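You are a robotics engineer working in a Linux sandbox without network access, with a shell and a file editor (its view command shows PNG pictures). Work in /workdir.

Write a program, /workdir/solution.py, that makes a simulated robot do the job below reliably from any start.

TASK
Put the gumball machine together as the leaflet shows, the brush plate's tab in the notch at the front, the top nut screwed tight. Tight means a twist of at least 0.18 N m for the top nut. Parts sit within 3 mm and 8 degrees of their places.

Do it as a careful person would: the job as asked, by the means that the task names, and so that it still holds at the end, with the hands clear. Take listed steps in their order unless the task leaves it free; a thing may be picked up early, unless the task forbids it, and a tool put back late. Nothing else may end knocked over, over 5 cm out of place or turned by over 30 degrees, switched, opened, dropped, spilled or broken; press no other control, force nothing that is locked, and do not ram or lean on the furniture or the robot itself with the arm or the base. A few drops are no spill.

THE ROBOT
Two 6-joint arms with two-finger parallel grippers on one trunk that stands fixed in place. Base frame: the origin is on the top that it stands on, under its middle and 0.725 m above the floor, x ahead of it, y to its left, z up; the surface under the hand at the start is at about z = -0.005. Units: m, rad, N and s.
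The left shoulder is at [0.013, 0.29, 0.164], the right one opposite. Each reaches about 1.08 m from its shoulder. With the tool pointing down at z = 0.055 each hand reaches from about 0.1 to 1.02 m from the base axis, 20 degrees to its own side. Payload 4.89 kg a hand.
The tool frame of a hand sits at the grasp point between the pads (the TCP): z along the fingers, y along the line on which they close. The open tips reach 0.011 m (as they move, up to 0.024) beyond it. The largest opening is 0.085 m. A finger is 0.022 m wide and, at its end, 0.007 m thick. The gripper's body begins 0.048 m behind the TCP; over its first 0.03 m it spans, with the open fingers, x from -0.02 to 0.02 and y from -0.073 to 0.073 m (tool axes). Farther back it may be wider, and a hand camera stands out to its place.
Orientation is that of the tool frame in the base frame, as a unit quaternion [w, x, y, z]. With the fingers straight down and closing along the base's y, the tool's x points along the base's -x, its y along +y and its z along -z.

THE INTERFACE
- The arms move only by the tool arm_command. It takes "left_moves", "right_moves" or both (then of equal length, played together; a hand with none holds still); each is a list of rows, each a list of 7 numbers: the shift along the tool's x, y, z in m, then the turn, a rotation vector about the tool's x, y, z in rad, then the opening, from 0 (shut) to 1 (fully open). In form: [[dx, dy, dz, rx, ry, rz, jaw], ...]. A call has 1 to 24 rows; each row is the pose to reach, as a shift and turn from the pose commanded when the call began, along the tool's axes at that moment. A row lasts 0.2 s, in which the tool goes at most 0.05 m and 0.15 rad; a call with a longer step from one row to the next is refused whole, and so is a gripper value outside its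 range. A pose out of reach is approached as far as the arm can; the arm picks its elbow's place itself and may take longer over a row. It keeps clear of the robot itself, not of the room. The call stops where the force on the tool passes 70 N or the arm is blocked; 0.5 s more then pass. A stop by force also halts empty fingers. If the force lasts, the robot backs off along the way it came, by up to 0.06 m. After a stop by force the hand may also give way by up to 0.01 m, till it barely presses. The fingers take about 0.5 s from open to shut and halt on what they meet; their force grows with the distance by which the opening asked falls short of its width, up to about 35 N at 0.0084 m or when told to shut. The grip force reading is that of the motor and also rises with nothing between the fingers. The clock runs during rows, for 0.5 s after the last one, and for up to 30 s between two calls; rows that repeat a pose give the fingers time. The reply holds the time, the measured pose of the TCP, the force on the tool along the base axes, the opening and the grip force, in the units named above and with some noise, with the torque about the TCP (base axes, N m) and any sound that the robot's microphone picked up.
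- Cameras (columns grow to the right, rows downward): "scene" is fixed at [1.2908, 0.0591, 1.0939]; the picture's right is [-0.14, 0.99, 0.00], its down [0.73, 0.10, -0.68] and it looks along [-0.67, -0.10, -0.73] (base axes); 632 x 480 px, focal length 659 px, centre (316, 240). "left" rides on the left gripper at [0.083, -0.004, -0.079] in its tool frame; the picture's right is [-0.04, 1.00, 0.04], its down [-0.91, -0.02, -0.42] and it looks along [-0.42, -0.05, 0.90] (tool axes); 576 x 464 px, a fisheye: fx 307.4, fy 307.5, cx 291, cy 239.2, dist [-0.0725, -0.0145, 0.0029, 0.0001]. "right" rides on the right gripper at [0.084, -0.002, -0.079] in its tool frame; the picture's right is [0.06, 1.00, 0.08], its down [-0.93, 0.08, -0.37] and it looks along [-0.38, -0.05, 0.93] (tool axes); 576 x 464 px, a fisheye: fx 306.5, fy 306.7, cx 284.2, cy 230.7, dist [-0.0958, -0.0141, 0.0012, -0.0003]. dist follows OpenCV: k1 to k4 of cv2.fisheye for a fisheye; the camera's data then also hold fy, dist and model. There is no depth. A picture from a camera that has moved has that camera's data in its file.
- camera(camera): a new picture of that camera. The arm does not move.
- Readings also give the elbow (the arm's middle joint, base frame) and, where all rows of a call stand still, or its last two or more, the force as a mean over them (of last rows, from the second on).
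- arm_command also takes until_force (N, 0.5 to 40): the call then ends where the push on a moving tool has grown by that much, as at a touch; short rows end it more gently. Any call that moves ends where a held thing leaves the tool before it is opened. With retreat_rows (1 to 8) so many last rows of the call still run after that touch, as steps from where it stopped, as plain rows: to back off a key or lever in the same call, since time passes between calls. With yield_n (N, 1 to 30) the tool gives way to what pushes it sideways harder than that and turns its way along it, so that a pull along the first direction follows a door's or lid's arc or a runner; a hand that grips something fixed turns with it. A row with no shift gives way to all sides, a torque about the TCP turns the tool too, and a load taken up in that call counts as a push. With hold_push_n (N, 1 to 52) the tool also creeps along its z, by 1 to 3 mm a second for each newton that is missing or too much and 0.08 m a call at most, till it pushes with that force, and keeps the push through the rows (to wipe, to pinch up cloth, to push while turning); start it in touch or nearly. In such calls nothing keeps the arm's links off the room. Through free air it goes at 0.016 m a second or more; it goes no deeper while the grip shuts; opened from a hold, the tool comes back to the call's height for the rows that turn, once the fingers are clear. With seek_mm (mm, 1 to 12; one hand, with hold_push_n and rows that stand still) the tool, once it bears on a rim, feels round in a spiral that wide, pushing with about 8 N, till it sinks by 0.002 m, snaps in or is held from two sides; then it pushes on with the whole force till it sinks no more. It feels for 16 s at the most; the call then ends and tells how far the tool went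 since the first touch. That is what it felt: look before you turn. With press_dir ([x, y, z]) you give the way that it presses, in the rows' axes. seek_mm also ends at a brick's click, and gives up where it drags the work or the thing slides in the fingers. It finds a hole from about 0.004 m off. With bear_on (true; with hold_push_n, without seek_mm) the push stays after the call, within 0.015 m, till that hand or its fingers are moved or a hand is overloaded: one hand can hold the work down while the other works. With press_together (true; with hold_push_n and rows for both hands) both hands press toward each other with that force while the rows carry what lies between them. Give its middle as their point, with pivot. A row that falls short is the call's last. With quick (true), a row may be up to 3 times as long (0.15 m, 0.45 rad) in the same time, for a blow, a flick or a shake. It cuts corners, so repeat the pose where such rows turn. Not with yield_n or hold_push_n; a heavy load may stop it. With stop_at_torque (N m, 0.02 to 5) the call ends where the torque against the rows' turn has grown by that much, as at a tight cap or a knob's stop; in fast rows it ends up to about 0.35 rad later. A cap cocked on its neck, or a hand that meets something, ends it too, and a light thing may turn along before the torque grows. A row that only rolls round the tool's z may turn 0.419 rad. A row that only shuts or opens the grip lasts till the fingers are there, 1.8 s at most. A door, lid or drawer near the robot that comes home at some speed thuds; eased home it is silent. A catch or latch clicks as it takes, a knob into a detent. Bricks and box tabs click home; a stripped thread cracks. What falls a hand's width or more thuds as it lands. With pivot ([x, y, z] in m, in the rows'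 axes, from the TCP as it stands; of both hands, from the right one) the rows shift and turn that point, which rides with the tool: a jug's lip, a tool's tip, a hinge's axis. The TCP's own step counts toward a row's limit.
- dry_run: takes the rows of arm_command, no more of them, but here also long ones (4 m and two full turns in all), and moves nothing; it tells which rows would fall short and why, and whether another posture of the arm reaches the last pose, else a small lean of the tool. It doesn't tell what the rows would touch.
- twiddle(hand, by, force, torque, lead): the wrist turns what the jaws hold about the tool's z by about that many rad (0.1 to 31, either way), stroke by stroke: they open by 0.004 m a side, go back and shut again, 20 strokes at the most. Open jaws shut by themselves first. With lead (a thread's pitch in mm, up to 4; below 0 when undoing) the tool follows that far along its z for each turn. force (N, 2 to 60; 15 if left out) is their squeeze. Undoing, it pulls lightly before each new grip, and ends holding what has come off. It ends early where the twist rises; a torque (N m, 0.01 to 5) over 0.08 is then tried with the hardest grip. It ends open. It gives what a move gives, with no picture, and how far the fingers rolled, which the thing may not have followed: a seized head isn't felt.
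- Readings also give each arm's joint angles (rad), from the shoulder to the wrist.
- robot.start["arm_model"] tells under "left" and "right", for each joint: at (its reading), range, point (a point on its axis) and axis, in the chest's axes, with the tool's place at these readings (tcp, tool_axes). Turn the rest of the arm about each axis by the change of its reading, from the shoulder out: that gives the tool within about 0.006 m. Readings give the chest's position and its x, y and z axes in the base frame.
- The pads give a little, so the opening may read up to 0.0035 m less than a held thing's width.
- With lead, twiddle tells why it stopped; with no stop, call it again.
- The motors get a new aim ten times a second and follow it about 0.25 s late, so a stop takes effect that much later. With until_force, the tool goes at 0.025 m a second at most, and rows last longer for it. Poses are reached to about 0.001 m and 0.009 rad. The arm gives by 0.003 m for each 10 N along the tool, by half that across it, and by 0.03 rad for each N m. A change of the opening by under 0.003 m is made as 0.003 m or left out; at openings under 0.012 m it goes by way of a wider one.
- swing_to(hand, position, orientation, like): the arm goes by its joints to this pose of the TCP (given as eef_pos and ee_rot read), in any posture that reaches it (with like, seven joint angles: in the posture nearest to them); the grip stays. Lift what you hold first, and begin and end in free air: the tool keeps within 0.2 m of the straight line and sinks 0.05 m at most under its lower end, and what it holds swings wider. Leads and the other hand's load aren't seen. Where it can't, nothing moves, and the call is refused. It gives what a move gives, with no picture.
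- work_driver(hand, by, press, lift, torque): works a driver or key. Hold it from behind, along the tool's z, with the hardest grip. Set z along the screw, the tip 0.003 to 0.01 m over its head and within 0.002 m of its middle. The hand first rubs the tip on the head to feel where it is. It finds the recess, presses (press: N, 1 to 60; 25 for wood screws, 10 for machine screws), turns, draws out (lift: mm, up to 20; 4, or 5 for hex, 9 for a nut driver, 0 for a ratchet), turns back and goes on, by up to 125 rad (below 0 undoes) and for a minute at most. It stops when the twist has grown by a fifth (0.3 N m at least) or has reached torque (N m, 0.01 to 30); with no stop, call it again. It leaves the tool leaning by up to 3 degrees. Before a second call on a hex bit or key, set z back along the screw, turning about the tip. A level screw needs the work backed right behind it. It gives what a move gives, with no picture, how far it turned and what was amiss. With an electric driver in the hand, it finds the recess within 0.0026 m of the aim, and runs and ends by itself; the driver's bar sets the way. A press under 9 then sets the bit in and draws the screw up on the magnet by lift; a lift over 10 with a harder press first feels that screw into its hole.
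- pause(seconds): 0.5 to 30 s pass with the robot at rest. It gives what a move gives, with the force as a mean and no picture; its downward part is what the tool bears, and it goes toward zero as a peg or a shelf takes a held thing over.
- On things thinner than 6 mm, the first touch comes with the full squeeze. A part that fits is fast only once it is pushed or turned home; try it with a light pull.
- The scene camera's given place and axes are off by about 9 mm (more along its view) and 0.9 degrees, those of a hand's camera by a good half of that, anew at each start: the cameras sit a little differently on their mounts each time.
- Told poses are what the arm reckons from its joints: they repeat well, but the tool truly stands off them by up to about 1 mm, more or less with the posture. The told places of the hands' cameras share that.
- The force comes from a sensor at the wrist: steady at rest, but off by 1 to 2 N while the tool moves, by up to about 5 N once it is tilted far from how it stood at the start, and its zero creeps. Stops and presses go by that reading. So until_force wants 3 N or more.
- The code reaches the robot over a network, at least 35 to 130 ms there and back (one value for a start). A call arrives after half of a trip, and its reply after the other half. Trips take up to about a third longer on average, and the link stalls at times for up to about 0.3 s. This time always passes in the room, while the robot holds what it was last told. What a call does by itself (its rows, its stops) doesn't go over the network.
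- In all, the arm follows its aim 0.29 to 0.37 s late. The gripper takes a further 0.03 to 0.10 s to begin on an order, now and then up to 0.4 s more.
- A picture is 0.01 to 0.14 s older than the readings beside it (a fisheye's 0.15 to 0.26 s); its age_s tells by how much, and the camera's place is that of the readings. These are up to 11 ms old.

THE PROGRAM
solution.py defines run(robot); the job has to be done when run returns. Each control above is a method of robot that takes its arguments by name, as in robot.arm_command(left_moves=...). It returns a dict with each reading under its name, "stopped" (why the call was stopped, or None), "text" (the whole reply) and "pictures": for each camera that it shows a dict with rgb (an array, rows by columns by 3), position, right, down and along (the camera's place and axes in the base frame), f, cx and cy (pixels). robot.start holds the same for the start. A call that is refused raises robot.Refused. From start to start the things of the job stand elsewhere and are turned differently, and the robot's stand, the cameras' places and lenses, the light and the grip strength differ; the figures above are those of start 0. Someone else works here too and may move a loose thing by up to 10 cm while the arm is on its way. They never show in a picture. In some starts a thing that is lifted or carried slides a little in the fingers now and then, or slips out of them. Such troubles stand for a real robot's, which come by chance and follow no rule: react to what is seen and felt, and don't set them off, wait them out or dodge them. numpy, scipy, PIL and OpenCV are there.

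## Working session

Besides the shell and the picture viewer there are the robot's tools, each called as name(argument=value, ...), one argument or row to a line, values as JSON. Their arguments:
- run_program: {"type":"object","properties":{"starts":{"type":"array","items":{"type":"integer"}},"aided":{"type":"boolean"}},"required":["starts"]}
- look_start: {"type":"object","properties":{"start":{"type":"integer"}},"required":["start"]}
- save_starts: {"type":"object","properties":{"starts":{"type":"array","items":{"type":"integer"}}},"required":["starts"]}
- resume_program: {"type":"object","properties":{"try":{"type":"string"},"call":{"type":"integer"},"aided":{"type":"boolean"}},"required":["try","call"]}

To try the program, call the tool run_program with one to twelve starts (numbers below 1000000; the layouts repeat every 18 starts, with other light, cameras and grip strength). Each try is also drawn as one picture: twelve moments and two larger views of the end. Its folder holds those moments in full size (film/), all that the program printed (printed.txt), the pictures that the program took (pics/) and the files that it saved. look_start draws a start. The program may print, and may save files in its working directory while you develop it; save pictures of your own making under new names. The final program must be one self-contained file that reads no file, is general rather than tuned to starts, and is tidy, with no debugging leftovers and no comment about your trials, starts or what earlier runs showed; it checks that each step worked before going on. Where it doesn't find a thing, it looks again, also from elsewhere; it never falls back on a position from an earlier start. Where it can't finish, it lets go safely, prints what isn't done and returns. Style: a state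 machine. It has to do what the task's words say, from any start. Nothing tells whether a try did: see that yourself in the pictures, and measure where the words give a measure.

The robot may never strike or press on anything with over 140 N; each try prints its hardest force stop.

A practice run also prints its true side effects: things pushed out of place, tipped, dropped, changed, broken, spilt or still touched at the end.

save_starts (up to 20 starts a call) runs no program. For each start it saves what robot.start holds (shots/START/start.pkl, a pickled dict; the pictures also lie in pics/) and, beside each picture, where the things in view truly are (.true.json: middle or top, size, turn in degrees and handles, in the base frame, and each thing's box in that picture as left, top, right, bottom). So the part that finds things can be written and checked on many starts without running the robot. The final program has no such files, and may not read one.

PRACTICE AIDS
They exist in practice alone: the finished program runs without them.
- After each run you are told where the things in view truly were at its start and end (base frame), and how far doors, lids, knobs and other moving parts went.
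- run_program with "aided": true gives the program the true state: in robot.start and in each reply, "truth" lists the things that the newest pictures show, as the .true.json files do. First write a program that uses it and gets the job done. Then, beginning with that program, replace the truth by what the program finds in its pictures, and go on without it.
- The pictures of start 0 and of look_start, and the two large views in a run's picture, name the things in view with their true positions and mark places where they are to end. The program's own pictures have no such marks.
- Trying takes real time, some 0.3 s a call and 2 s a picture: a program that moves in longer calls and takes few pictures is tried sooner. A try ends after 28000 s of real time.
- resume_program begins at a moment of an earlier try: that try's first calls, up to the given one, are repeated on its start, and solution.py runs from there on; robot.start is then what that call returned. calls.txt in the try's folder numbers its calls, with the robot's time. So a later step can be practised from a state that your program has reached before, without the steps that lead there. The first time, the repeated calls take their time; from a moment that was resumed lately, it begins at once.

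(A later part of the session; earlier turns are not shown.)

```bash
cd /workdir && cat src/h_grips.py; cat dev/cl.sh dev/build.sh
```

```text
# ---------------------------------------------------------------------------------------------
# How each part is held, and where it goes (mm at scale 1)
# ---------------------------------------------------------------------------------------------

@dataclass
class Step:
    part: Part
    holds: tuple        # each a lean of the hand (degrees) and how far the pads' lower corner passes the axis
    width: float        # of what the pads close on
    aside: float        # of the grip from the part's axis: rings are taken by their wall
    low: float          # height of the pads' lower corner on the part
    entry: float = 0    # height on the machine at which the part's foot meets its guide
    stop: float = 0     # height down to which the hand can bring it
    seat: float = 0     # height at which it ends
    push: float = 4     # N, with which it is slid down its guide
    slack: float = 0    # so far above its stop it is safe in its guide
    proud: float = 5    # so far over its seat a side of it may seem to stand, by the errors of sight alone
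    depth: float = 0    # how far the pads may pass its axis (of a ring, its wall) when it lies on its side
    spare: float = 16   # by so much the fingers open wider than width
    slant: float = 0    # degrees by which its upper face is turned over before it is let go


FROM_ABOVE = (0, -11)
TABLE_HOLDS = ((15, -8), FROM_ABOVE, (27, -5), (36, -2), (48, 0))
NUDGE_HOLDS = ((0, -19), (25, -18), (-25, -18))
RIGHTING_LEANS = (45, -45, 52, -38, 58, -32)
BACK_OFF = 0.06         # m, by which the fingers draw out from under a part that leans on them
NUDGE_LENGTH = 0.11     # m
ROD_TOP, OVER_ROD, COLLAR_RADIUS, COLLAR_TOP, OVER_COLLAR = 227, 252, 45.1, 93.5, 107
STEPS = [
    Step(WHEEL, ((56, 6), (50, 0)), 14, 0, 12.3, ROD_TOP, 70.3, 70.3, push=7, slack=12, proud=4.5),
    Step(PLATE, ((56, 5), (50, 0)), 24, 0, 5.5, ROD_TOP, 82, 82, slack=3.5, proud=5.5),
    Step(SLEEVE, ((31, -3), (45, 6)), 14.3, 0, 54, ROD_TOP, 98, 98, push=7, slack=14, proud=4, depth=6.5),
    Step(GASKET, ((56, 2), (42, 0), (34, -2)), 8.2, 50.3, 2, COLLAR_TOP, 91, 70.5, proud=9),
    Step(GLOBE, ((42, -1), FROM_ABOVE), 4, 48.3, 104, COLLAR_TOP, 77.7, 77.7, slack=11, proud=9, depth=15.5),
    Step(LID, ((50, 4), (35, -1), FROM_ABOVE), 23.8, 0, 20, ROD_TOP, 186, 186, push=7, slack=5),
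    Step(NUT, (FROM_ABOVE,), 24, 0, 4, ROD_TOP, 222, 216.7, slack=3.5, depth=10.5)]

# Parts that lie upside down or hang askew are pinched by a wall; low counts from their upper face, and
# with aside below zero the wall is that at their back.
PINCHES = {
    UPTURNED_WHEEL: Step(WHEEL, ((-47, 0),), 5.6, 38.5, -5, spare=7, slant=113),
    UPTURNED_PLATE: Step(PLATE, ((-47, 0),), 6.3, -10.3, -7, spare=8, slant=113),
    UPTURNED_LID: Step(LID, ((-47, 0),), 3.4, 43.2, -6, spare=10, slant=115),
    HANGING_GASKET: Step(GASKET, (FROM_ABOVE, (25, -5), (-25, -5), (45, 0), (-45, 0)), 8.2, 50.3, -6)}


@dataclass
class Grip:
    """A way to carry a step's part.

    side tells on which side of a ring's axis the hand is; tip is how far the part leans where it is picked up.
    """
    hand: Hand
    step: Step
    hold: tuple
    side: int
    pick_yaw: float = 0.0
    place_yaw: float = 0.0
    tip: float = 0.0
    room: float = 0.0

    @property
    def lean(self):
        return self.hold[0] * DEG

    @property
    def way_out(self):
        return unit(0.7 * UP - tool_axes(self.pick_yaw, self.tip)[:, 2]) if self.step.aside else UP

    def stance(self, foot, yaw, scale, tip=0.0):
        """The stances that hold the part with its foot there; foot, yaw and tip broadcast."""
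        sense, step = -1 if self.lean < 0 else 1, self.step
        corner = (-sense * PAD_HALF_WIDTH, -self.side * step.aside * scale * MM, pad_tip(step.width * scale * MM))
        place = foot + tool_axes(yaw, tip) @ (sense * self.hold[1] * MM, 0, -step.low * scale * MM)
        return self.hand.arm.stance(place - tool_axes(yaw, self.lean + tip) @ corner, yaw, self.lean + tip)

    def clearance(self, bench, close_to, stances, trim=0.0):
        """The least room along the first axis of the stances; the gripper's balls are ample, and may be trimmed."""
        space = bench.space(self.hand, close_to, other=False)
        space.in_tool = self.hand.shape(self.step.width * MM + 0.014)
        space.in_tool[4:, 3] -= trim
        return space.clearance(stances).min(0)


def room_at(bench, grip, foot, yaws):
    """For each yaw, the least clearance of a grip at a place of the part's foot and over it; and those stances."""
    close_to, above = [grip.step.part], foot + HOVER * UP
    if bench.on_machine(foot):
        close_to, above = close_to + [BASE], bench.things[BASE].point(OVER_ROD + 15)
    stances = grip.stance(np.array([foot, above])[:, None], yaws, bench.scale)
    return grip.clearance(bench, close_to, stances), stances


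def awkwardness(part, yaws):
    """What speaks against a grip from these sides of a part.

    A part on its side is best taken across its axis. Between its hub's twelve flats the brush plate rolls in
    the fingers, and in line with the hand its straight edges are hidden.
    """
    if part.tip % 180:
        skew = np.abs(np.sin(yaws))
        return np.where(skew * part.height < 24, 2 * skew, np.inf)
    return (part is PLATE) * (np.abs(np.sin(6 * yaws)) + 0.9 * (np.abs(np.cos(yaws) + 0.1) > 0.85))


def best_grip(bench, step, source, spot=None, failed=()):
    """The best grip with which one hand takes the part from a pose to its seat, or to a spot on the table."""
    target = shifted(bench.things[BASE].pose, step.stop * bench.scale * MM * UP) if spot is None else spot
    holds = step.holds if spot is None or bench.on_machine(source[:3, 3]) else TABLE_HOLDS
    yaws, turns = yaw_of(source) + all_round(48), all_round(48)
    if step.part.period:
        turns = yaw_of(target) - yaw_of(source) + np.arange(0, 360, step.part.period) * DEG
    best, best_worth = None, -np.inf
    for hand, hold, side in itertools.product(bench.hands, holds, (1, -1) if step.aside else (0,)):
        grip = Grip(hand, step, hold, side)
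        pick_room, picks = room_at(bench, grip, source[:3, 3], yaws)
        place_room, places = room_at(bench, grip, target[:3, 3], yaws + turns[0])
        ends = (np.arange(48)[:, None] + np.rint((turns - turns[0]) / (yaws[1] - yaws[0])).astype(int)) % 48
        room = np.minimum(pick_room[:, None], place_room[ends])
        pick_turn, place_turn = picks[0, :, TURN, None], places[0, ends, TURN]
        worth = (np.minimum(room, 0.035) + 4 * np.minimum(room, 0.01) + 0.1 * np.minimum(place_room[ends], 0.06)
                 - (0.012 if spot is None else 0.001) * holds.index(hold)
                 - 0.001 * (3 * np.abs(pick_turn - place_turn) + 0.5 * pick_turn ** 2 + place_turn ** 2)
                 - 0.025 * awkwardness(step.part, all_round(48)[:, None])
                 - 0.03 * np.maximum(1 - hand.arm.joints(places[1])[0][ends, 2], 0) - 1.0 * (room < 0.001)
                 - 0.015 * sum(np.exp(-4 * wrap(yaws[:, None] - old.pick_yaw) ** 2)
                               + np.exp(-4 * wrap(yaws[:, None] + turns - old.place_yaw) ** 2)
                               for old in failed if old.hand is hand))
        pick, turn = np.unravel_index(np.argmax(worth), worth.shape)
        if room[pick, turn] >= 0.001 and worth[pick, turn] > best_worth:
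            best = replace(grip, pick_yaw=yaws[pick], place_yaw=yaws[pick] + turns[turn], room=room[pick, turn])
            best_worth = worth[pick, turn]
    return best


def plan_carry(bench, step, failed):
    """A grip unlike those that failed, and the spot where the part is first set down for a better grip (or None)."""
    source = bench.things[step.part].pose
    direct = None if bench.on_machine(source[:3, 3]) else best_grip(bench, step, source, failed=failed)
    plans = [(direct.room + 0.003 - 0.003 * len(failed), direct, None)] if direct else []
    if not direct or plans[0][0] < 0.01:
        in_place = best_grip(bench, step, source, source)
        turns = {0: [0], 120: [0, 40, -40], 360: [0, 70, -70, 140, -140]}[step.part.period] if in_place else []
        for place, turn in itertools.product(itertools.islice(bench.free_spots(step.part), 24), turns):
            spot = upright(place, yaw_of(source) + turn * DEG)
            second = best_grip(bench, step, spot)
            better = second and second.room > (0.01 if direct else 0.001)
            first = better and best_grip(bench, step, source, spot, failed)
            if first:
                plans.append((min(first.room, second.room - 0.006), first, spot))
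                if plans[-1][0] > min(0.01, in_place.room - 0.002):
                    break
    if not plans:
        raise NoGrip(f"no hand can take the {step.part.name} to the machine")
    return max(plans, key=lambda plan: plan[0])[1:]


def righting_grip(bench, step, thing, spots, failed=()):
    """The best grip on a part that has fallen over, with the spot on which it can stand that part up; or None.

    Either neck of the globe may come up. A nut that stands on its head is turned onto any side first.
    """
    half, plans = step.part.middle_height * bench.scale * MM, []
    tops = {LYING_GLOBE: np.outer((1, -1), thing.pose[:3, 2]),
            UPTURNED_NUT: heading(all_round(12))}.get(thing.part, [thing.pose[:3, 2]])
    for hand, lean, side in itertools.product(bench.hands, RIGHTING_LEANS, (1, -1) if step.aside else (0,)):
        grip = Grip(hand, step, (lean, step.depth - 2 * PAD_HALF_WIDTH / MM * np.cos(lean * DEG)), side)
        places = grip.stance(spots[:, None], all_round(24), bench.scale)
        place_room = grip.clearance(bench, [step.part], [places, raised(places, HOVER)])
        for top in tops:
            yaw, tip = azimuth(-np.sign(lean) * top), -np.sign(lean) * np.arccos(top[2])
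            grip = replace(grip, pick_yaw=yaw, tip=tip)
            ways = np.array([0 * UP, LOW * UP, HOVER * grip.way_out])
            picks = grip.stance(thing.middle - half * top + ways, yaw, bench.scale, tip)
            room = np.minimum(grip.clearance(bench, [step.part], picks), place_room)
            worth = (np.minimum(room, 0.025) + 4 * np.minimum(room, 0.005) + 0.2 * np.minimum(place_room, 0.04)
                     - 0.0005 * np.arange(len(spots))[:, None] - 0.001 * RIGHTING_LEANS.index(lean)
                     - 0.001 * (abs(picks[0, TURN]) + 4 * np.abs(places[..., TURN] - picks[0, TURN])) - 1.0 * (room < 0)
                     - sum(0.015 + 0.004 * ((old.hold, old.side) == (grip.hold, side))
                           for old in failed if old.hand is hand and old.tip))
            spot, turn = np.unravel_index(np.argmax(worth), worth.shape)
            if room[spot, turn] > 0 and -48 < lean + tip / DEG < 60:
                plans.append((worth[spot, turn], replace(grip, place_yaw=all_round(24)[turn], room=room[spot, turn]),
                              upright(spots[spot])))
    return max(plans, key=lambda plan: plan[0])[1:] if plans else None


def plan_righting(bench, step, failed):
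    """A grip that stands a fallen part up, or first takes it as it lies to where there is room; and the spot."""
    thing = bench.things[step.part]
    source = upright((*thing.middle[:2], bench.table), azimuth(thing.pose[:3, 2]))
    spots = np.array([*itertools.islice(bench.free_spots(step.part), 24), source[:3, 3]])
    plans = [righting_grip(bench, step, thing, spots, failed)]
    lift = replace(step, part=thing.part, low=1.5)
    if not step.aside and not (plans[0] and plans[0][0].room > 0.005) and best_grip(bench, lift, source, source):
        for place, turn in itertools.product(spots, (0, 60, -60, 120, -120, 180)):
            yaw = yaw_of(source) + turn * DEG
            second = righting_grip(bench, step, resting(thing.part, place, yaw, bench.scale), place[None])
            first = second and second[0].room > 0.008 and best_grip(bench, lift, source, upright(place, yaw), failed)
            if first:
                plans.append((first, upright(place, yaw)))
                break
    if not any(plans):
        raise NoGrip(f"no hand can stand the {step.part.name} up")
    return max(filter(None, plans), key=lambda plan: plan[0].room)


def plan_pinch(bench, thing, failed):
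    """A grip on the wall of a part that lies upside down or askew; the stances in which it takes and leaves it."""
    step, plans, mm = PINCHES[thing.part], [], bench.scale * MM
    normal = thing.pose[:3, 2] * np.sign(thing.pose[2, 2])
    face, slant = thing.middle + step.part.middle_height * mm * normal, step.slant * DEG
    spots = np.array([*itertools.islice(bench.free_spots(step.part), 24)]).reshape(-1, 1, 3)
    spots += max(step.part.radius * np.sin(slant), 8) * mm * UP
    for hand, hold, side in itertools.product(bench.hands, step.holds, (1, -1)):
        grip = Grip(hand, step, hold, side)
        places, exits = (grip.stance(spots + back * heading(all_round(24)), all_round(24), bench.scale, slant)
                         for back in (0, BACK_OFF * np.sin(slant)))
        place_room = grip.clearance(bench, [step.part], [places, raised(places, HOVER), exits, raised(exits, 0.15)])
        for out in heading(all_round(360 // (step.part.period or 15))) @ thing.pose[:3, :3].T:
            yaw = azimuth(side * out) - np.pi / 2
            grip = replace(grip, pick_yaw=yaw, tip=np.arctan2(normal @ heading(yaw), normal[2]))
            foot = face + step.aside * mm * (out - heading(azimuth(out)))
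            picks = grip.stance(foot + np.outer((0, 0.02, HOVER), grip.way_out), yaw, bench.scale, grip.tip)
            room = np.minimum(grip.clearance(bench, [step.part], picks, trim=0.008), place_room)
            worth = (np.minimum(room, 0.02) + 0.2 * np.minimum(place_room, 0.04) - 1.0 * (room < 0)
                     - 0.0005 * np.arange(len(spots))[:, None] - 0.08 * out[2] ** 2
                     - 0.003 * np.abs(places[..., TURN] - picks[0, TURN])
                     - 0.01 * sum(np.exp(-4 * wrap(yaw - old.pick_yaw) ** 2) for old in failed if old.hand is hand))
            if np.any(room > 0) and -52 < picks[0, LEAN] / DEG < 60:
                plans.append((worth.max(), grip, picks, places.reshape(-1, 5)[np.argmax(worth)]))
    if not plans:
        raise NoGrip(f"no hand can pinch the {step.part.name}")
    return max(plans, key=lambda plan: plan[0])[1:]


def plan_nudge(bench, step):
    """A grip whose shut fingers push a part out of a narrow place; the stances in which they begin and end."""
    thing, ways, plans = bench.things[step.part], heading(yaw_of(bench.things[BASE].pose) + all_round(48)), []
    axis = np.linspace(thing.position, thing.point(thing.part.height), 5)
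    swept = axis[:, None] + np.multiply.outer(np.linspace(0, NUDGE_LENGTH, 12), ways)[:, None]
    gaps = np.min([outside_of(planes, swept) for planes in bench.solids()], 0)
    ways = ways[np.all(gaps > np.minimum(gaps[0], 0.02) - 0.002, (0, 1))]
    size = thing.part.radius * bench.scale * MM
    line = np.append(np.linspace(-size - 0.03, NUDGE_LENGTH - size, 7), (NUDGE_LENGTH, NUDGE_LENGTH + size))
    feet = (*thing.middle[:2], bench.table) + np.multiply.outer(line, ways)[:, :, None]
    for hand, hold in itertools.product(bench.hands, NUDGE_HOLDS):
        grip = Grip(hand, replace(step, width=0, aside=0, low=3), hold, 0)
        stances = grip.stance(feet, all_round(16), bench.scale).reshape(len(line), -1, 5)
        room = np.minimum(grip.clearance(bench, [], [stances[0], raised(stances[0], HOVER)], trim=0.005),
                          grip.clearance(bench, [step.part], [*stances[1:], raised(stances[-3], HOVER)], trim=0.005))
        worth = np.minimum(room, 0.01) + 0.1 * np.minimum(grip.clearance(bench, [step.part], stances[-2:]), 0.05)
        plans += [(worth[at], grip, stances[0, at], stances[-3, at]) for at in np.flatnonzero(room > 0)]
    if not plans:
        raise Trouble(f"no hand can get at the {step.part.name}")
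    return max(plans, key=lambda plan: plan[0])[1:]


def plan_press(bench):
    """A hand, and the stances that take its shut fingers half way round the collar, just above it."""
    base, lean, way = bench.things[BASE], -14 * DEG, np.linspace(-1, 1, 24)
    sides, plans = all_round(24)[:, None] + way * np.pi / 2, []
    for hand, skew in itertools.product(bench.hands, np.array([0, 20, 40]) * DEG):
        yaws, gaps = sides - skew * way, 0.0025 + 0.007 * np.abs(np.sin(skew * way))[:, None]
        tips = base.point(OVER_COLLAR) - (COLLAR_RADIUS * bench.scale * MM + gaps) * heading(sides)
        arcs = hand.arm.stance(tips - tool_axes(yaws, lean) @ (-PAD_HALF_WIDTH, 0, PAD_TIP), yaws, lean)
        space = bench.space(hand, [BASE], other=False)
        space.in_tool = hand.shape(0)
        room = space.clearance([raised(arcs, rise) for rise in (-0.033, 0.16)]).min((0, 2))
        plans += [(min(room[at], 0.025) - 0.01 * skew - 0.004 * length((arc[0] - hand.stance()) * STANCE_METRES),
                   hand, arc) for at in np.flatnonzero(room > 0) for arc in (arcs[at], arcs[at, ::-1])]
    if not plans:
        raise Trouble("no room to press the gasket")
    return max(plans, key=lambda plan: plan[0])[1:]
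#!/bin/bash
# condensed log: cl.sh RUN from to
sed -n "$2,$3p" /workdir/runs/$1*/log.txt | sed 's/  */ /g; s/ real [0-9]*//' | awk '/feel (True|False)/{s=s (($2=="True")?"":"~") $4 " "; next} {if(s)print "  h: " s; s=""; print}' | cut -c1-${4:-150}
#!/bin/bash
# usage: build.sh "python statements" [extra file]
cd /workdir; cat src/*.py dev/wrap.py $2 > solution.py; echo "$1" >> solution.py; python -c "import ast;ast.parse(open('solution.py').read())"
```

```bash
cd /workdir && grep -h twiddle runs/113_start8*/calls.txt | head -20 | cut -c1-300; ls runs/113_start815 runs/113_start815/film; sed -n 245,262p runs/113_start815/calls.txt | cut -c1-220; ls runs/113_start815/pics | wc -l; cat dev/pics.py
```

```text
371 829.9 s twiddle
373 890.8 s twiddle
375 918.9 s twiddle
377 989.2 s twiddle
379 1004.9 s twiddle
381 1017.3 s twiddle
351 759.6 s twiddle
353 819.7 s twiddle
355 878.5 s twiddle
357 892.1 s twiddle
768 1364.3 s twiddle
770 1426.1 s twiddle
772 1489.0 s twiddle
774 1536.0 s twiddle
337 709.9 s twiddle
339 772.8 s twiddle
341 833.8 s twiddle
343 846.8 s twiddle
383 835.2 s twiddle
385 898.9 s twiddle
runs/113_start815:
calls.txt
film
film.png
pics
printed.txt
solution.py

runs/113_start815/film:
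00_0s.png
01_47s.png
02_93s.png
03_146s.png
04_209s.png
05_265s.png
06_368s.png
07_457s.png
08_655s.png
09_905s.png
10_1011s.png
11_1170s.png
245 511.8 s camera
246 514.0 s arm_command
247 514.1 s camera
248 515.7 s arm_command
249 516.6 s arm_command
250 519.6 s arm_command
251 520.9 s arm_command
252 521.0 s camera
253 522.2 s arm_command
254 523.5 s arm_command
255 523.5 s camera
256 528.7 s arm_command
257 529.6 s arm_command
258 531.0 s arm_command
259 532.2 s arm_command
260 534.2 s arm_command
261 537.2 s arm_command
262 537.3 s camera
286
exec(open('/workdir/dev/off.py').read())
exec(open('/workdir/dev/wrap.py').read())
def pic(run,i): return undump(glob.glob(f'/workdir/runs/{run}*/pic{i:03d}.pkl')[0])
def held(p): return replace(p['held'],pose=p['tool']@p['held'].pose)
def show(run,I,cols=3,scale=.8): mont([pic(run,i)['view'].rgb for i in I],cols,scale=scale)
if len(sys.argv)>2 and sys.argv[0].endswith('pics.py'):
    if os.path.exists('/tmp/v.png'): os.remove('/tmp/v.png')
    show(sys.argv[1],[int(a) for a in sys.argv[2:]])
def state(run,c):
    j=undump(glob.glob(f'/workdir/runs/{run}*/state{c}.pkl')[0])[0]
    for f in glob.glob(f'/workdir/runs/{run}*/overview.pkl')[:bool(c)]: j.bench.overview=undump(f)
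    return j
def sideview(p,h=(60,110),r=70,res=.2,g=5,c=None):
    v=p['view'];b=p['things'][BASE];s=p['scale'];c=b.position if c is None else c;a=azimuth(v.eye-c)
    return plane(dict(rgb=v.rgb),c,s*heading(a+np.pi/2),s*UP,(-r,r),h,res,.8,g,v.pixels)
def job_after_survey(run):
    j=state(run,0);b=j.bench;P=[];i=0
    while True:
        try: p=pic(run,i)
        except IndexError: return None
        if p['state']!='SURVEY': break
        P.append(p);i+=1
    f=glob.glob(f'/workdir/runs/{run}*')[0]+'/survey.pkl'
    if os.path.exists(f): L,b.leaflets=undump(f)
    else:
        L={}
        for h in b.hands:
            own=[q['view'] for q in P[:10] if q['side']==h.side];L[h.side]=own[0].lens
            for v in own: v.lens=own[0].lens
            calibrate_aim(own);calibrate_place(own,h.mount,h.read('width'));calibrate_colour(own)
        for q in P[10:]+[p]: L[q['side']]=q['view'].lens
    for q in P: q['view'].lens=L[q['side']];q['view'].clear=q['view'].unblocked()
    b.overview=[q['view'] for q in P];b.things,b.scale,b.table=p['things'],p['scale'],p['table'];b.link.readings=P[-1]['readings'];b.handled=set()
    if not os.path.exists(f): b.leaflets=[replace(l,table=b.table) for l in find_leaflets(b.overview[:10],FEET)];dump((L,b.leaflets),f)
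    return j
RUNS18=["042_start126",'037_start37','042_start128','037_start39','041_start58','042_start131','037_start42']+['041_start%d'%i for i in (79,80,81,82)]+['042_start137']+['041_start%d'%i for i in range(84,90)]
FEET=np.array([(.06,.42,.03),(.06,-.42,.03)])
```

```bash
cd /workdir && cat dev/wrap.py; grep -h -i "twiddle" runs/*/log.txt | tail -12 | cut -c1-400
```

```text
# ---- development wrapper ----
import pickle,time,os,sys,glob,traceback
np.set_printoptions(precision=4,suppress=True,linewidth=200)
class Dv: calls=0;robot=None;pics=0;job=None;stop=None;resume=None;scene=()
def _ids(): return {**{'P'+k:v for k,v in globals().items() if isinstance(v,Part)},**{'S%d'%i:s for i,s in enumerate(STEPS)},**{'T'+s.name:s for s in State},**{'C'+k:v for k,v in globals().items() if isinstance(v,type) and v.__module__==Part.__module__},'robot':Dv.robot}
def dump(o,f):
    I={id(v):k for k,v in _ids().items() if v is not None}
    class P(pickle.Pickler):
        def persistent_id(s,x): return I.get(id(x))
    with open(f,'wb') as h: P(h).dump(o)
def undump(f):
    I=_ids()
    class U(pickle.Unpickler):
        def persistent_load(s,k): return I[k]
    return U(open(f,'rb')).load()
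Lens.__getstate__=lambda s:{**{k:v for k,v in vars(s).items() if k!='all_rays'},'_shape':s.all_rays.shape}
def _set(s,d): h,w,_=d.pop('_shape');vars(s).update(d);s.all_rays=s.rays(np.stack(np.meshgrid(np.arange(w),np.arange(h)),-1))
Lens.__setstate__=_set
View.__getstate__=lambda s:{k:v for k,v in vars(s).items() if k in('rgb','lens','told','balls','solids')}
def _setv(s,d): vars(s).update(d);s.smooth=cv2.GaussianBlur(s.rgb.astype(np.float32),(0,0),0.8);s.clear=s.unblocked()
View.__setstate__=_setv
def note(tag,*a):
    if a and isinstance(a[0],Thing):
        t,w=a[:2];R=a[2][:3,:3] if len(a)>2 else np.eye(3)
        print('   ',tag,t.part.name,'pic',Dv.pics-1,'agree %.2f seen %.2f'%(t.agreement,t.seen),'shift',((t.position-w.position)@R*1e3).round(2),'turn',(rotation_vector(t.pose[:3,:3]@w.pose[:3,:3].T)@R/DEG).round(2),'at',t.position)
    else: print('   ',tag,*a)
_call=Link.call
def call(s,control,**k):
    Dv.calls+=1;r=_call(s,control,**k)
    with open('replies.txt','a') as f: f.write(f'--- {Dv.calls} {control} { {a:b for a,b in k.items() if "moves" not in a} }\n{r.get("text")}\n')
    for l in r.get('text','').split('\n'):
        if re_sound(l): print('    !',Dv.calls,l)
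    return r
def re_sound(l): return any(w in l for w in('sound','heard','click','thud','crack','left the','slip'))
Link.call=call
_look=Bench.look
def look(s,hand,close=False):
    v=_look(s,hand,close);j=Dv.job
    dump(dict(view=v,side=hand.side,tool=hand.pose(),state=j.state.name,things=s.things,built=s.built,held=hand.load,grip=j.grip and {k:v for k,v in vars(j.grip).items() if k!='hand'},scale=s.scale,table=s.table,call=Dv.calls,readings={k:v for k,v in s.link.readings.items() if k not in('pictures','arm_model')}),'pic%03d.pkl'%Dv.pics);Dv.pics+=1
    return v
Bench.look=look
_act=Job.act
def act(s):
    n=len(s.bench.built)
    rd=s.bench.link.readings;s.bench.link.readings={k:v for k,v in rd.items() if k!='pictures'}
    ov,s.bench.overview=s.bench.overview,[]
    if ov and not os.path.exists('overview.pkl'): dump(ov,'overview.pkl')
    dump((s,Dv.calls,Dv.pics),'state%d.pkl'%Dv.calls) if not os.path.exists('state%d.pkl'%Dv.calls) else None
    s.bench.overview=ov
    print('[call %d t %.0f real %.0f] %d %s'%(Dv.calls,rd['time'],time.time()-Dv.t0,n,s.state.name),flush=True)
    if Dv.stop and (n,s.state.name)==Dv.stop and Dv.acted: return State.DONE
    Dv.acted=True
    r=_act(s)
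    if s.state is State.CHOOSE and s.grip: print('    grip',s.grip.hand.side,s.grip.hold,s.grip.side,'yaws %.0f %.0f room %.0f'%(s.grip.pick_yaw/DEG,s.grip.place_yaw/DEG,s.grip.room*1e3),'' if s.spot is None else s.spot[:2,3])
    return r
Job.act=act
def run(robot):
    Dv.robot=robot;Dv.t0=time.time();Dv.acted=False
    if Dv.resume:
        Dv.job,Dv.calls,Dv.pics=undump(glob.glob('/workdir/runs/%s*/state%d.pkl'%Dv.resume)[0]);Dv.job.bench.link.readings=robot.start;Dv.job.bench.overview=undump(glob.glob('/workdir/runs/%s*/overview.pkl'%Dv.resume[0])[0])
    else: Dv.job=Job(robot)
    try: (probe if 'probe' in globals() else Job.run)(Dv.job)
    except Exception: traceback.print_exc(file=sys.stdout)
def tru(j,*names):
    r=j.bench.link.call('camera',camera='scene')
    print('    TRUE',[(t['name'],t['centre'],t['foot_top_z'],t['yaw']) for t in r.get('truth',[]) if any(n in t['name'] for n in names)])

NM={'lid':'gumball machine lid','base':'gumball machine base'}
def vs_truth(t):
    T=[x for x in (getattr(Dv,'truth',None) or []) if x['name']==NM.get(t.part.name,t.part.name)]
    if not T: return ''
    c=apply(t.sized,np.array([{'brush plate':16.5,'base':6.3}.get(t.part.name,0),0,t.part.height/2])*MM)
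    return 'true-est %s tall %+.0f'%(((np.array(T[0]['centre'])-c)*1e3).round(0),np.diff(T[0]['foot_top_z'])[0]*1e3-t.part.height*t.scale)+(' yaw %.0f'%(wrap((360/t.part.period)*((T[0]['yaw']-90)*DEG-yaw_of(t.pose)))*t.part.period/360/DEG) if t.part.period else '')
_call2=Link.call
def call2(s,control,**k):
    r=_call2(s,control,**k)
    if control=='camera': Dv.truth=r.get('truth')
    if control=='twiddle': print('    twiddle',k['torque'],r['fingers rolled'],r['stopped'])
    return r
Link.call=call2
_fit=Thing.fitted
def fitted(s,*a,**k):
    r=_fit(s,*a,**k);who=sys._getframe(1).f_code.co_name
    if who in('approach','grasp','follow_machine','check_base','aim'): print('    fit %s pic %d agree %.2f seen %.2f shift'%(s.part.name,Dv.pics-1,r.agreement,r.seen),((r.position-s.position)*1e3).round(1),'yaw %.1f'%(wrap(yaw_of(r.pose)-yaw_of(s.pose))/DEG),vs_truth(r))
    if who=='free_fit': Dv.free=max(getattr(Dv,'free',0),r.agreement)
    return r
Thing.fitted=fitted
_ch=Job.check_hold
def check_hold(s):
    w=s.hand.load;Dv.free=0
    try: return _ch(s)
    finally:
        t=s.hand.load;p=s.step.low+5;d=(t.point(p)-w.point(p))*1e3;a=rotation_vector(t.pose[:3,:3]@w.pose[:3,:3].T)/DEG
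        print('    %s pic %d agree %.2f free %.2f slide'%('SLID' if length(d)>1.5 or length(a)>2 else 'hold',Dv.pics-1,t.agreement,Dv.free),d.round(1),'turn',a.round(1),vs_truth(s.hand.carried()))
Job.check_hold=check_hold
_feel=Hand.feel
def feel(s,shift,force):
    f=s.read('force');r=_feel(s,shift,force);j=Dv.job
    if j.state.name!='GRASP' or r: print('    feel',r,'h %.1f'%(j.height() if s.load else (apply(s.pose(),(-PAD_HALF_WIDTH,0,PAD_TIP))[2]-j.bench.table)/j.metres(1)),'df',(s.read('force')-f).round(1))
    return r
Hand.feel=feel

_follow=Hand.follow
def follow(s,path,*a):
    if s.load and sys._getframe(1).f_code.co_name!='look_past': print('    route',np.array(path)[:,:4].round(2).tolist() if a else 'planner')
    return _follow(s,path,*a)
Hand.follow=follow
_find=Bench.find
def find(s,part,views,*a,**k):
    r=_find(s,part,views,*a,**k)
    if Dv.job and Dv.job.state.name!='SURVEY': t=s.things.get(part);print('    find',part.name,'pic',Dv.pics-1,r and ('%.2f'%t.agreement,t.part.tip,t.middle,t.pose[:3,2],vs_truth(t)))
    return r
Bench.find=find
import builtins
def print(*a,**k):
    if Dv.robot is None: return builtins.print(*a,**k)
    with open('log.txt','a') as f:
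        builtins.print(*a,**k,file=f)
        e=sys.exc_info()[1]
        if e is not None and not isinstance(e,Trouble): traceback.print_exc(file=f)
_sits=Job.sits
def sits(s,t):
    r=_sits(s,t);w=s.seated(s.step);e=inverse(w.pose)@t.pose
    print('    sits',r,t.part.name,'pic %d agree %.2f seen %.1f off'%(Dv.pics-1,t.agreement,t.seen),((t.middle-w.middle)*1e3).round(1),'tilt %.1f yaw %.1f'%(tilt_of(e)/DEG,yaw_of(e)/DEG),vs_truth(w))
    return r
Job.sits=sits
    twiddle 0.28 14.992 None
    twiddle 0.28 14.992 None
    twiddle 0.28 10.821 the twist at the wrist rose to the torque asked for
    twiddle 0.28 0.0 the twist at the wrist rose to the torque asked for
    twiddle 0.28 14.992 None
    twiddle 0.28 14.992 None
    twiddle 0.28 3.927 the twist at the wrist rose to the torque asked for
    twiddle 0.28 0.0 the twist at the wrist rose to the torque asked for
    twiddle 0.28 14.992 None
    twiddle 0.28 14.992 None
    twiddle 0.28 5.096 the twist at the wrist rose to the torque asked for
    twiddle 0.28 2.653 it turns too hard, or the strokes slip, at about 0.26 N m
```

```bash
cd /workdir && grep -h -A22 "twiddle {" runs/*/replies.txt | grep -E "^--- .*twiddle|width" | awk '/twiddle/{h=($0~/left/)?"left":"right"; next} {print h, $0}' | grep -E "^left.*left_width|^right.*right_width" | awk '{print $NF}' | sort | uniq -c | head -40; grep -h -A22 "twiddle {" runs/*/replies.txt | head -30; ls runs/113_start815/pics | sed -n 1,300p | tr '\n' ' ' | cut -c1-3000
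```

```text
      6 0.0
      2 0.034
      1 0.0344
      2 0.0345
      7 0.0347
      8 0.0348
      2 0.0349
      8 0.0351
     47 0.0352
     16 0.0353
     12 0.0355
     33 0.0356
      6 0.0357
      8 0.0359
     32 0.036
     15 0.0361
      2 0.0363
      9 0.0364
      4 0.0365
      5 0.0367
      2 0.0368
      2 0.0369
      8 0.0371
     33 0.0372
      5 0.0373
      7 0.0376
      3 0.0377
     13 0.0379
     12 0.038
      2 0.0381
     11 0.0382
     34 0.0384
      2 0.0385
      9 0.0387
     28 0.0388
     14 0.0389
      5 0.0391
     31 0.0392
      7 0.0393
      4 0.0394
--- 170 twiddle {'hand': 'left', 'by': 12.6, 'force': 15, 'torque': 0.25, 'lead': 1.0}
time: 310.5
left_eef_pos: [0.338, -0.1697, 0.2631]
left_ee_rot: [0.014, 0.174, 0.985, -0.004]
left_force: [-0.2, 0.3, 0.1]
left_mean force: [-0.16, 0.28, 0.22]
left_moment: [-0.04, -0.05, -0.01]
left_width: 0.0
left_grasp_force: 18.8
left_joint angles: [0.929, 0.347, 0.0, 1.381, 1.756, 1.585, 0.578]
left_elbow: [0.1411, 0.3001, 0.5642]
right_eef_pos: [-0.0157, -0.1918, 0.4181]
right_ee_rot: [-0.001, -0.613, 0.79, -0.003]
right_force: [0.0, -0.2, -0.2]
right_mean force: [0.23, -0.1, -0.03]
right_moment: [-0.01, -0.02, -0.03]
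right_width: 0.0376
right_grasp_force: 0.1
right_joint angles: [1.304, -0.651, 0.0, 1.806, 1.15, 1.574, -0.016]
right_elbow: [-0.015, -0.6671, 0.5021]
chest position: [-0.0001, -0.0001, 0.1639]
chest axes: [[1.0, 0.0, 0.0], [0.0, 1.0, 0.0], [0.0, 0.0, 1.0]]
heard: thud
--
--- 172 twiddle {'hand': 'left', 'by': 12.6, 'force': 15, 'torque': 0.25, 'lead': 1.0}
time: 312.9
left_eef_pos: [0.338, -0.1697, 0.2631]
left_ee_rot: [0.014, 0.174, 0.985, -0.004]
left_force: [0.0, 0.1, 0.3]
left_mean force: [-0.16, 0.26, 0.21]
000_left.json 000_left.png 000_right.json 000_right.png 000_scene.json 000_scene.png 005_left.json 005_left.png 008_left.json 008_left.png 010_left.json 010_left.png 013_left.json 013_left.png 015_left.json 015_left.png 020_right.json 020_right.png 022_right.json 022_right.png 025_right.json 025_right.png 027_right.json 027_right.png 030_right.json 030_right.png 034_right.json 034_right.png 038_left.json 038_left.png 043_right.json 043_right.png 046_right.json 046_right.png 048_right.json 048_right.png 050_right.json 050_right.png 054_right.json 054_right.png 057_right.json 057_right.png 063_right.json 063_right.png 066_right.json 066_right.png 070_right.json 070_right.png 072_right.json 072_right.png 075_right.json 075_right.png 098_right.json 098_right.png 101_right.json 101_right.png 103_right.json 103_right.png 108_left.json 108_left.png 110_left.json 110_left.png 112_left.json 112_left.png 117_left.json 117_left.png 120_left.json 120_left.png 125_left.json 125_left.png 128_left.json 128_left.png 133_left.json 133_left.png 135_left.json 135_left.png 138_left.json 138_left.png 149_left.json 149_left.png 151_left.json 151_left.png 154_left.json 154_left.png 160_right.json 160_right.png 162_right.json 162_right.png 164_right.json 164_right.png 166_right.json 166_right.png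 168_right.json 168_right.png 174_right.json 174_right.png 177_right.json 177_right.png 180_right.json 180_right.png 182_right.json 182_right.png 184_right.json 184_right.png 196_right.json 196_right.png 198_right.json 198_right.png 200_right.json 200_right.png 202_right.json 202_right.png 204_right.json 204_right.png 206_right.json 206_right.png 209_right.json 209_right.png 211_right.json 211_right.png 216_right.json 216_right.png 219_right.json 219_right.png 223_right.json 223_right.png 225_right.json 225_right.png 228_right.json 228_right.png 269_right.json 269_right.png 271_right.json 271_right.png 273_right.json 273_right.png 275_right.json 275_right.png 277_right.json 277_right.png 279_right.json 279_right.png 283_right.json 283_right.png 285_right.json 285_right.png 290_right.json 290_right.png 293_right.json 293_right.png 300_right.json 300_right.png 303_right.json 303_right.png 305_right.json 305_right.png 308_right.json 308_right.png 310_right.json 310_right.png 313_right.json 313_right.png 315_right.json 315_right.png 317_left.json 317_left.png 319_right.json 319_right.png 322_right.json 322_right.png 324_right.json 324_right.png 326_right.json 326_right.png 328_right.json 328_right.png 331_right.json 331_right.png 333_right.json 333_right.png 335_right.json 335_right.png 337_right.json 337_right.png 340_right.json 340_right.png 342_right.json 342_right.png 344_right.json 344_right.png 346_right.json 346_right.png 348_right.json 348_right.png 351_right.json 351_right.png 353_right.json 353_right.png 355_right.json 355_right.png 357_right.json 357_right.png 360_right.json 360_right.png 362_right.json 362_right.png 364_right.json 364_right.png 366_right.json 366_right.p
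```

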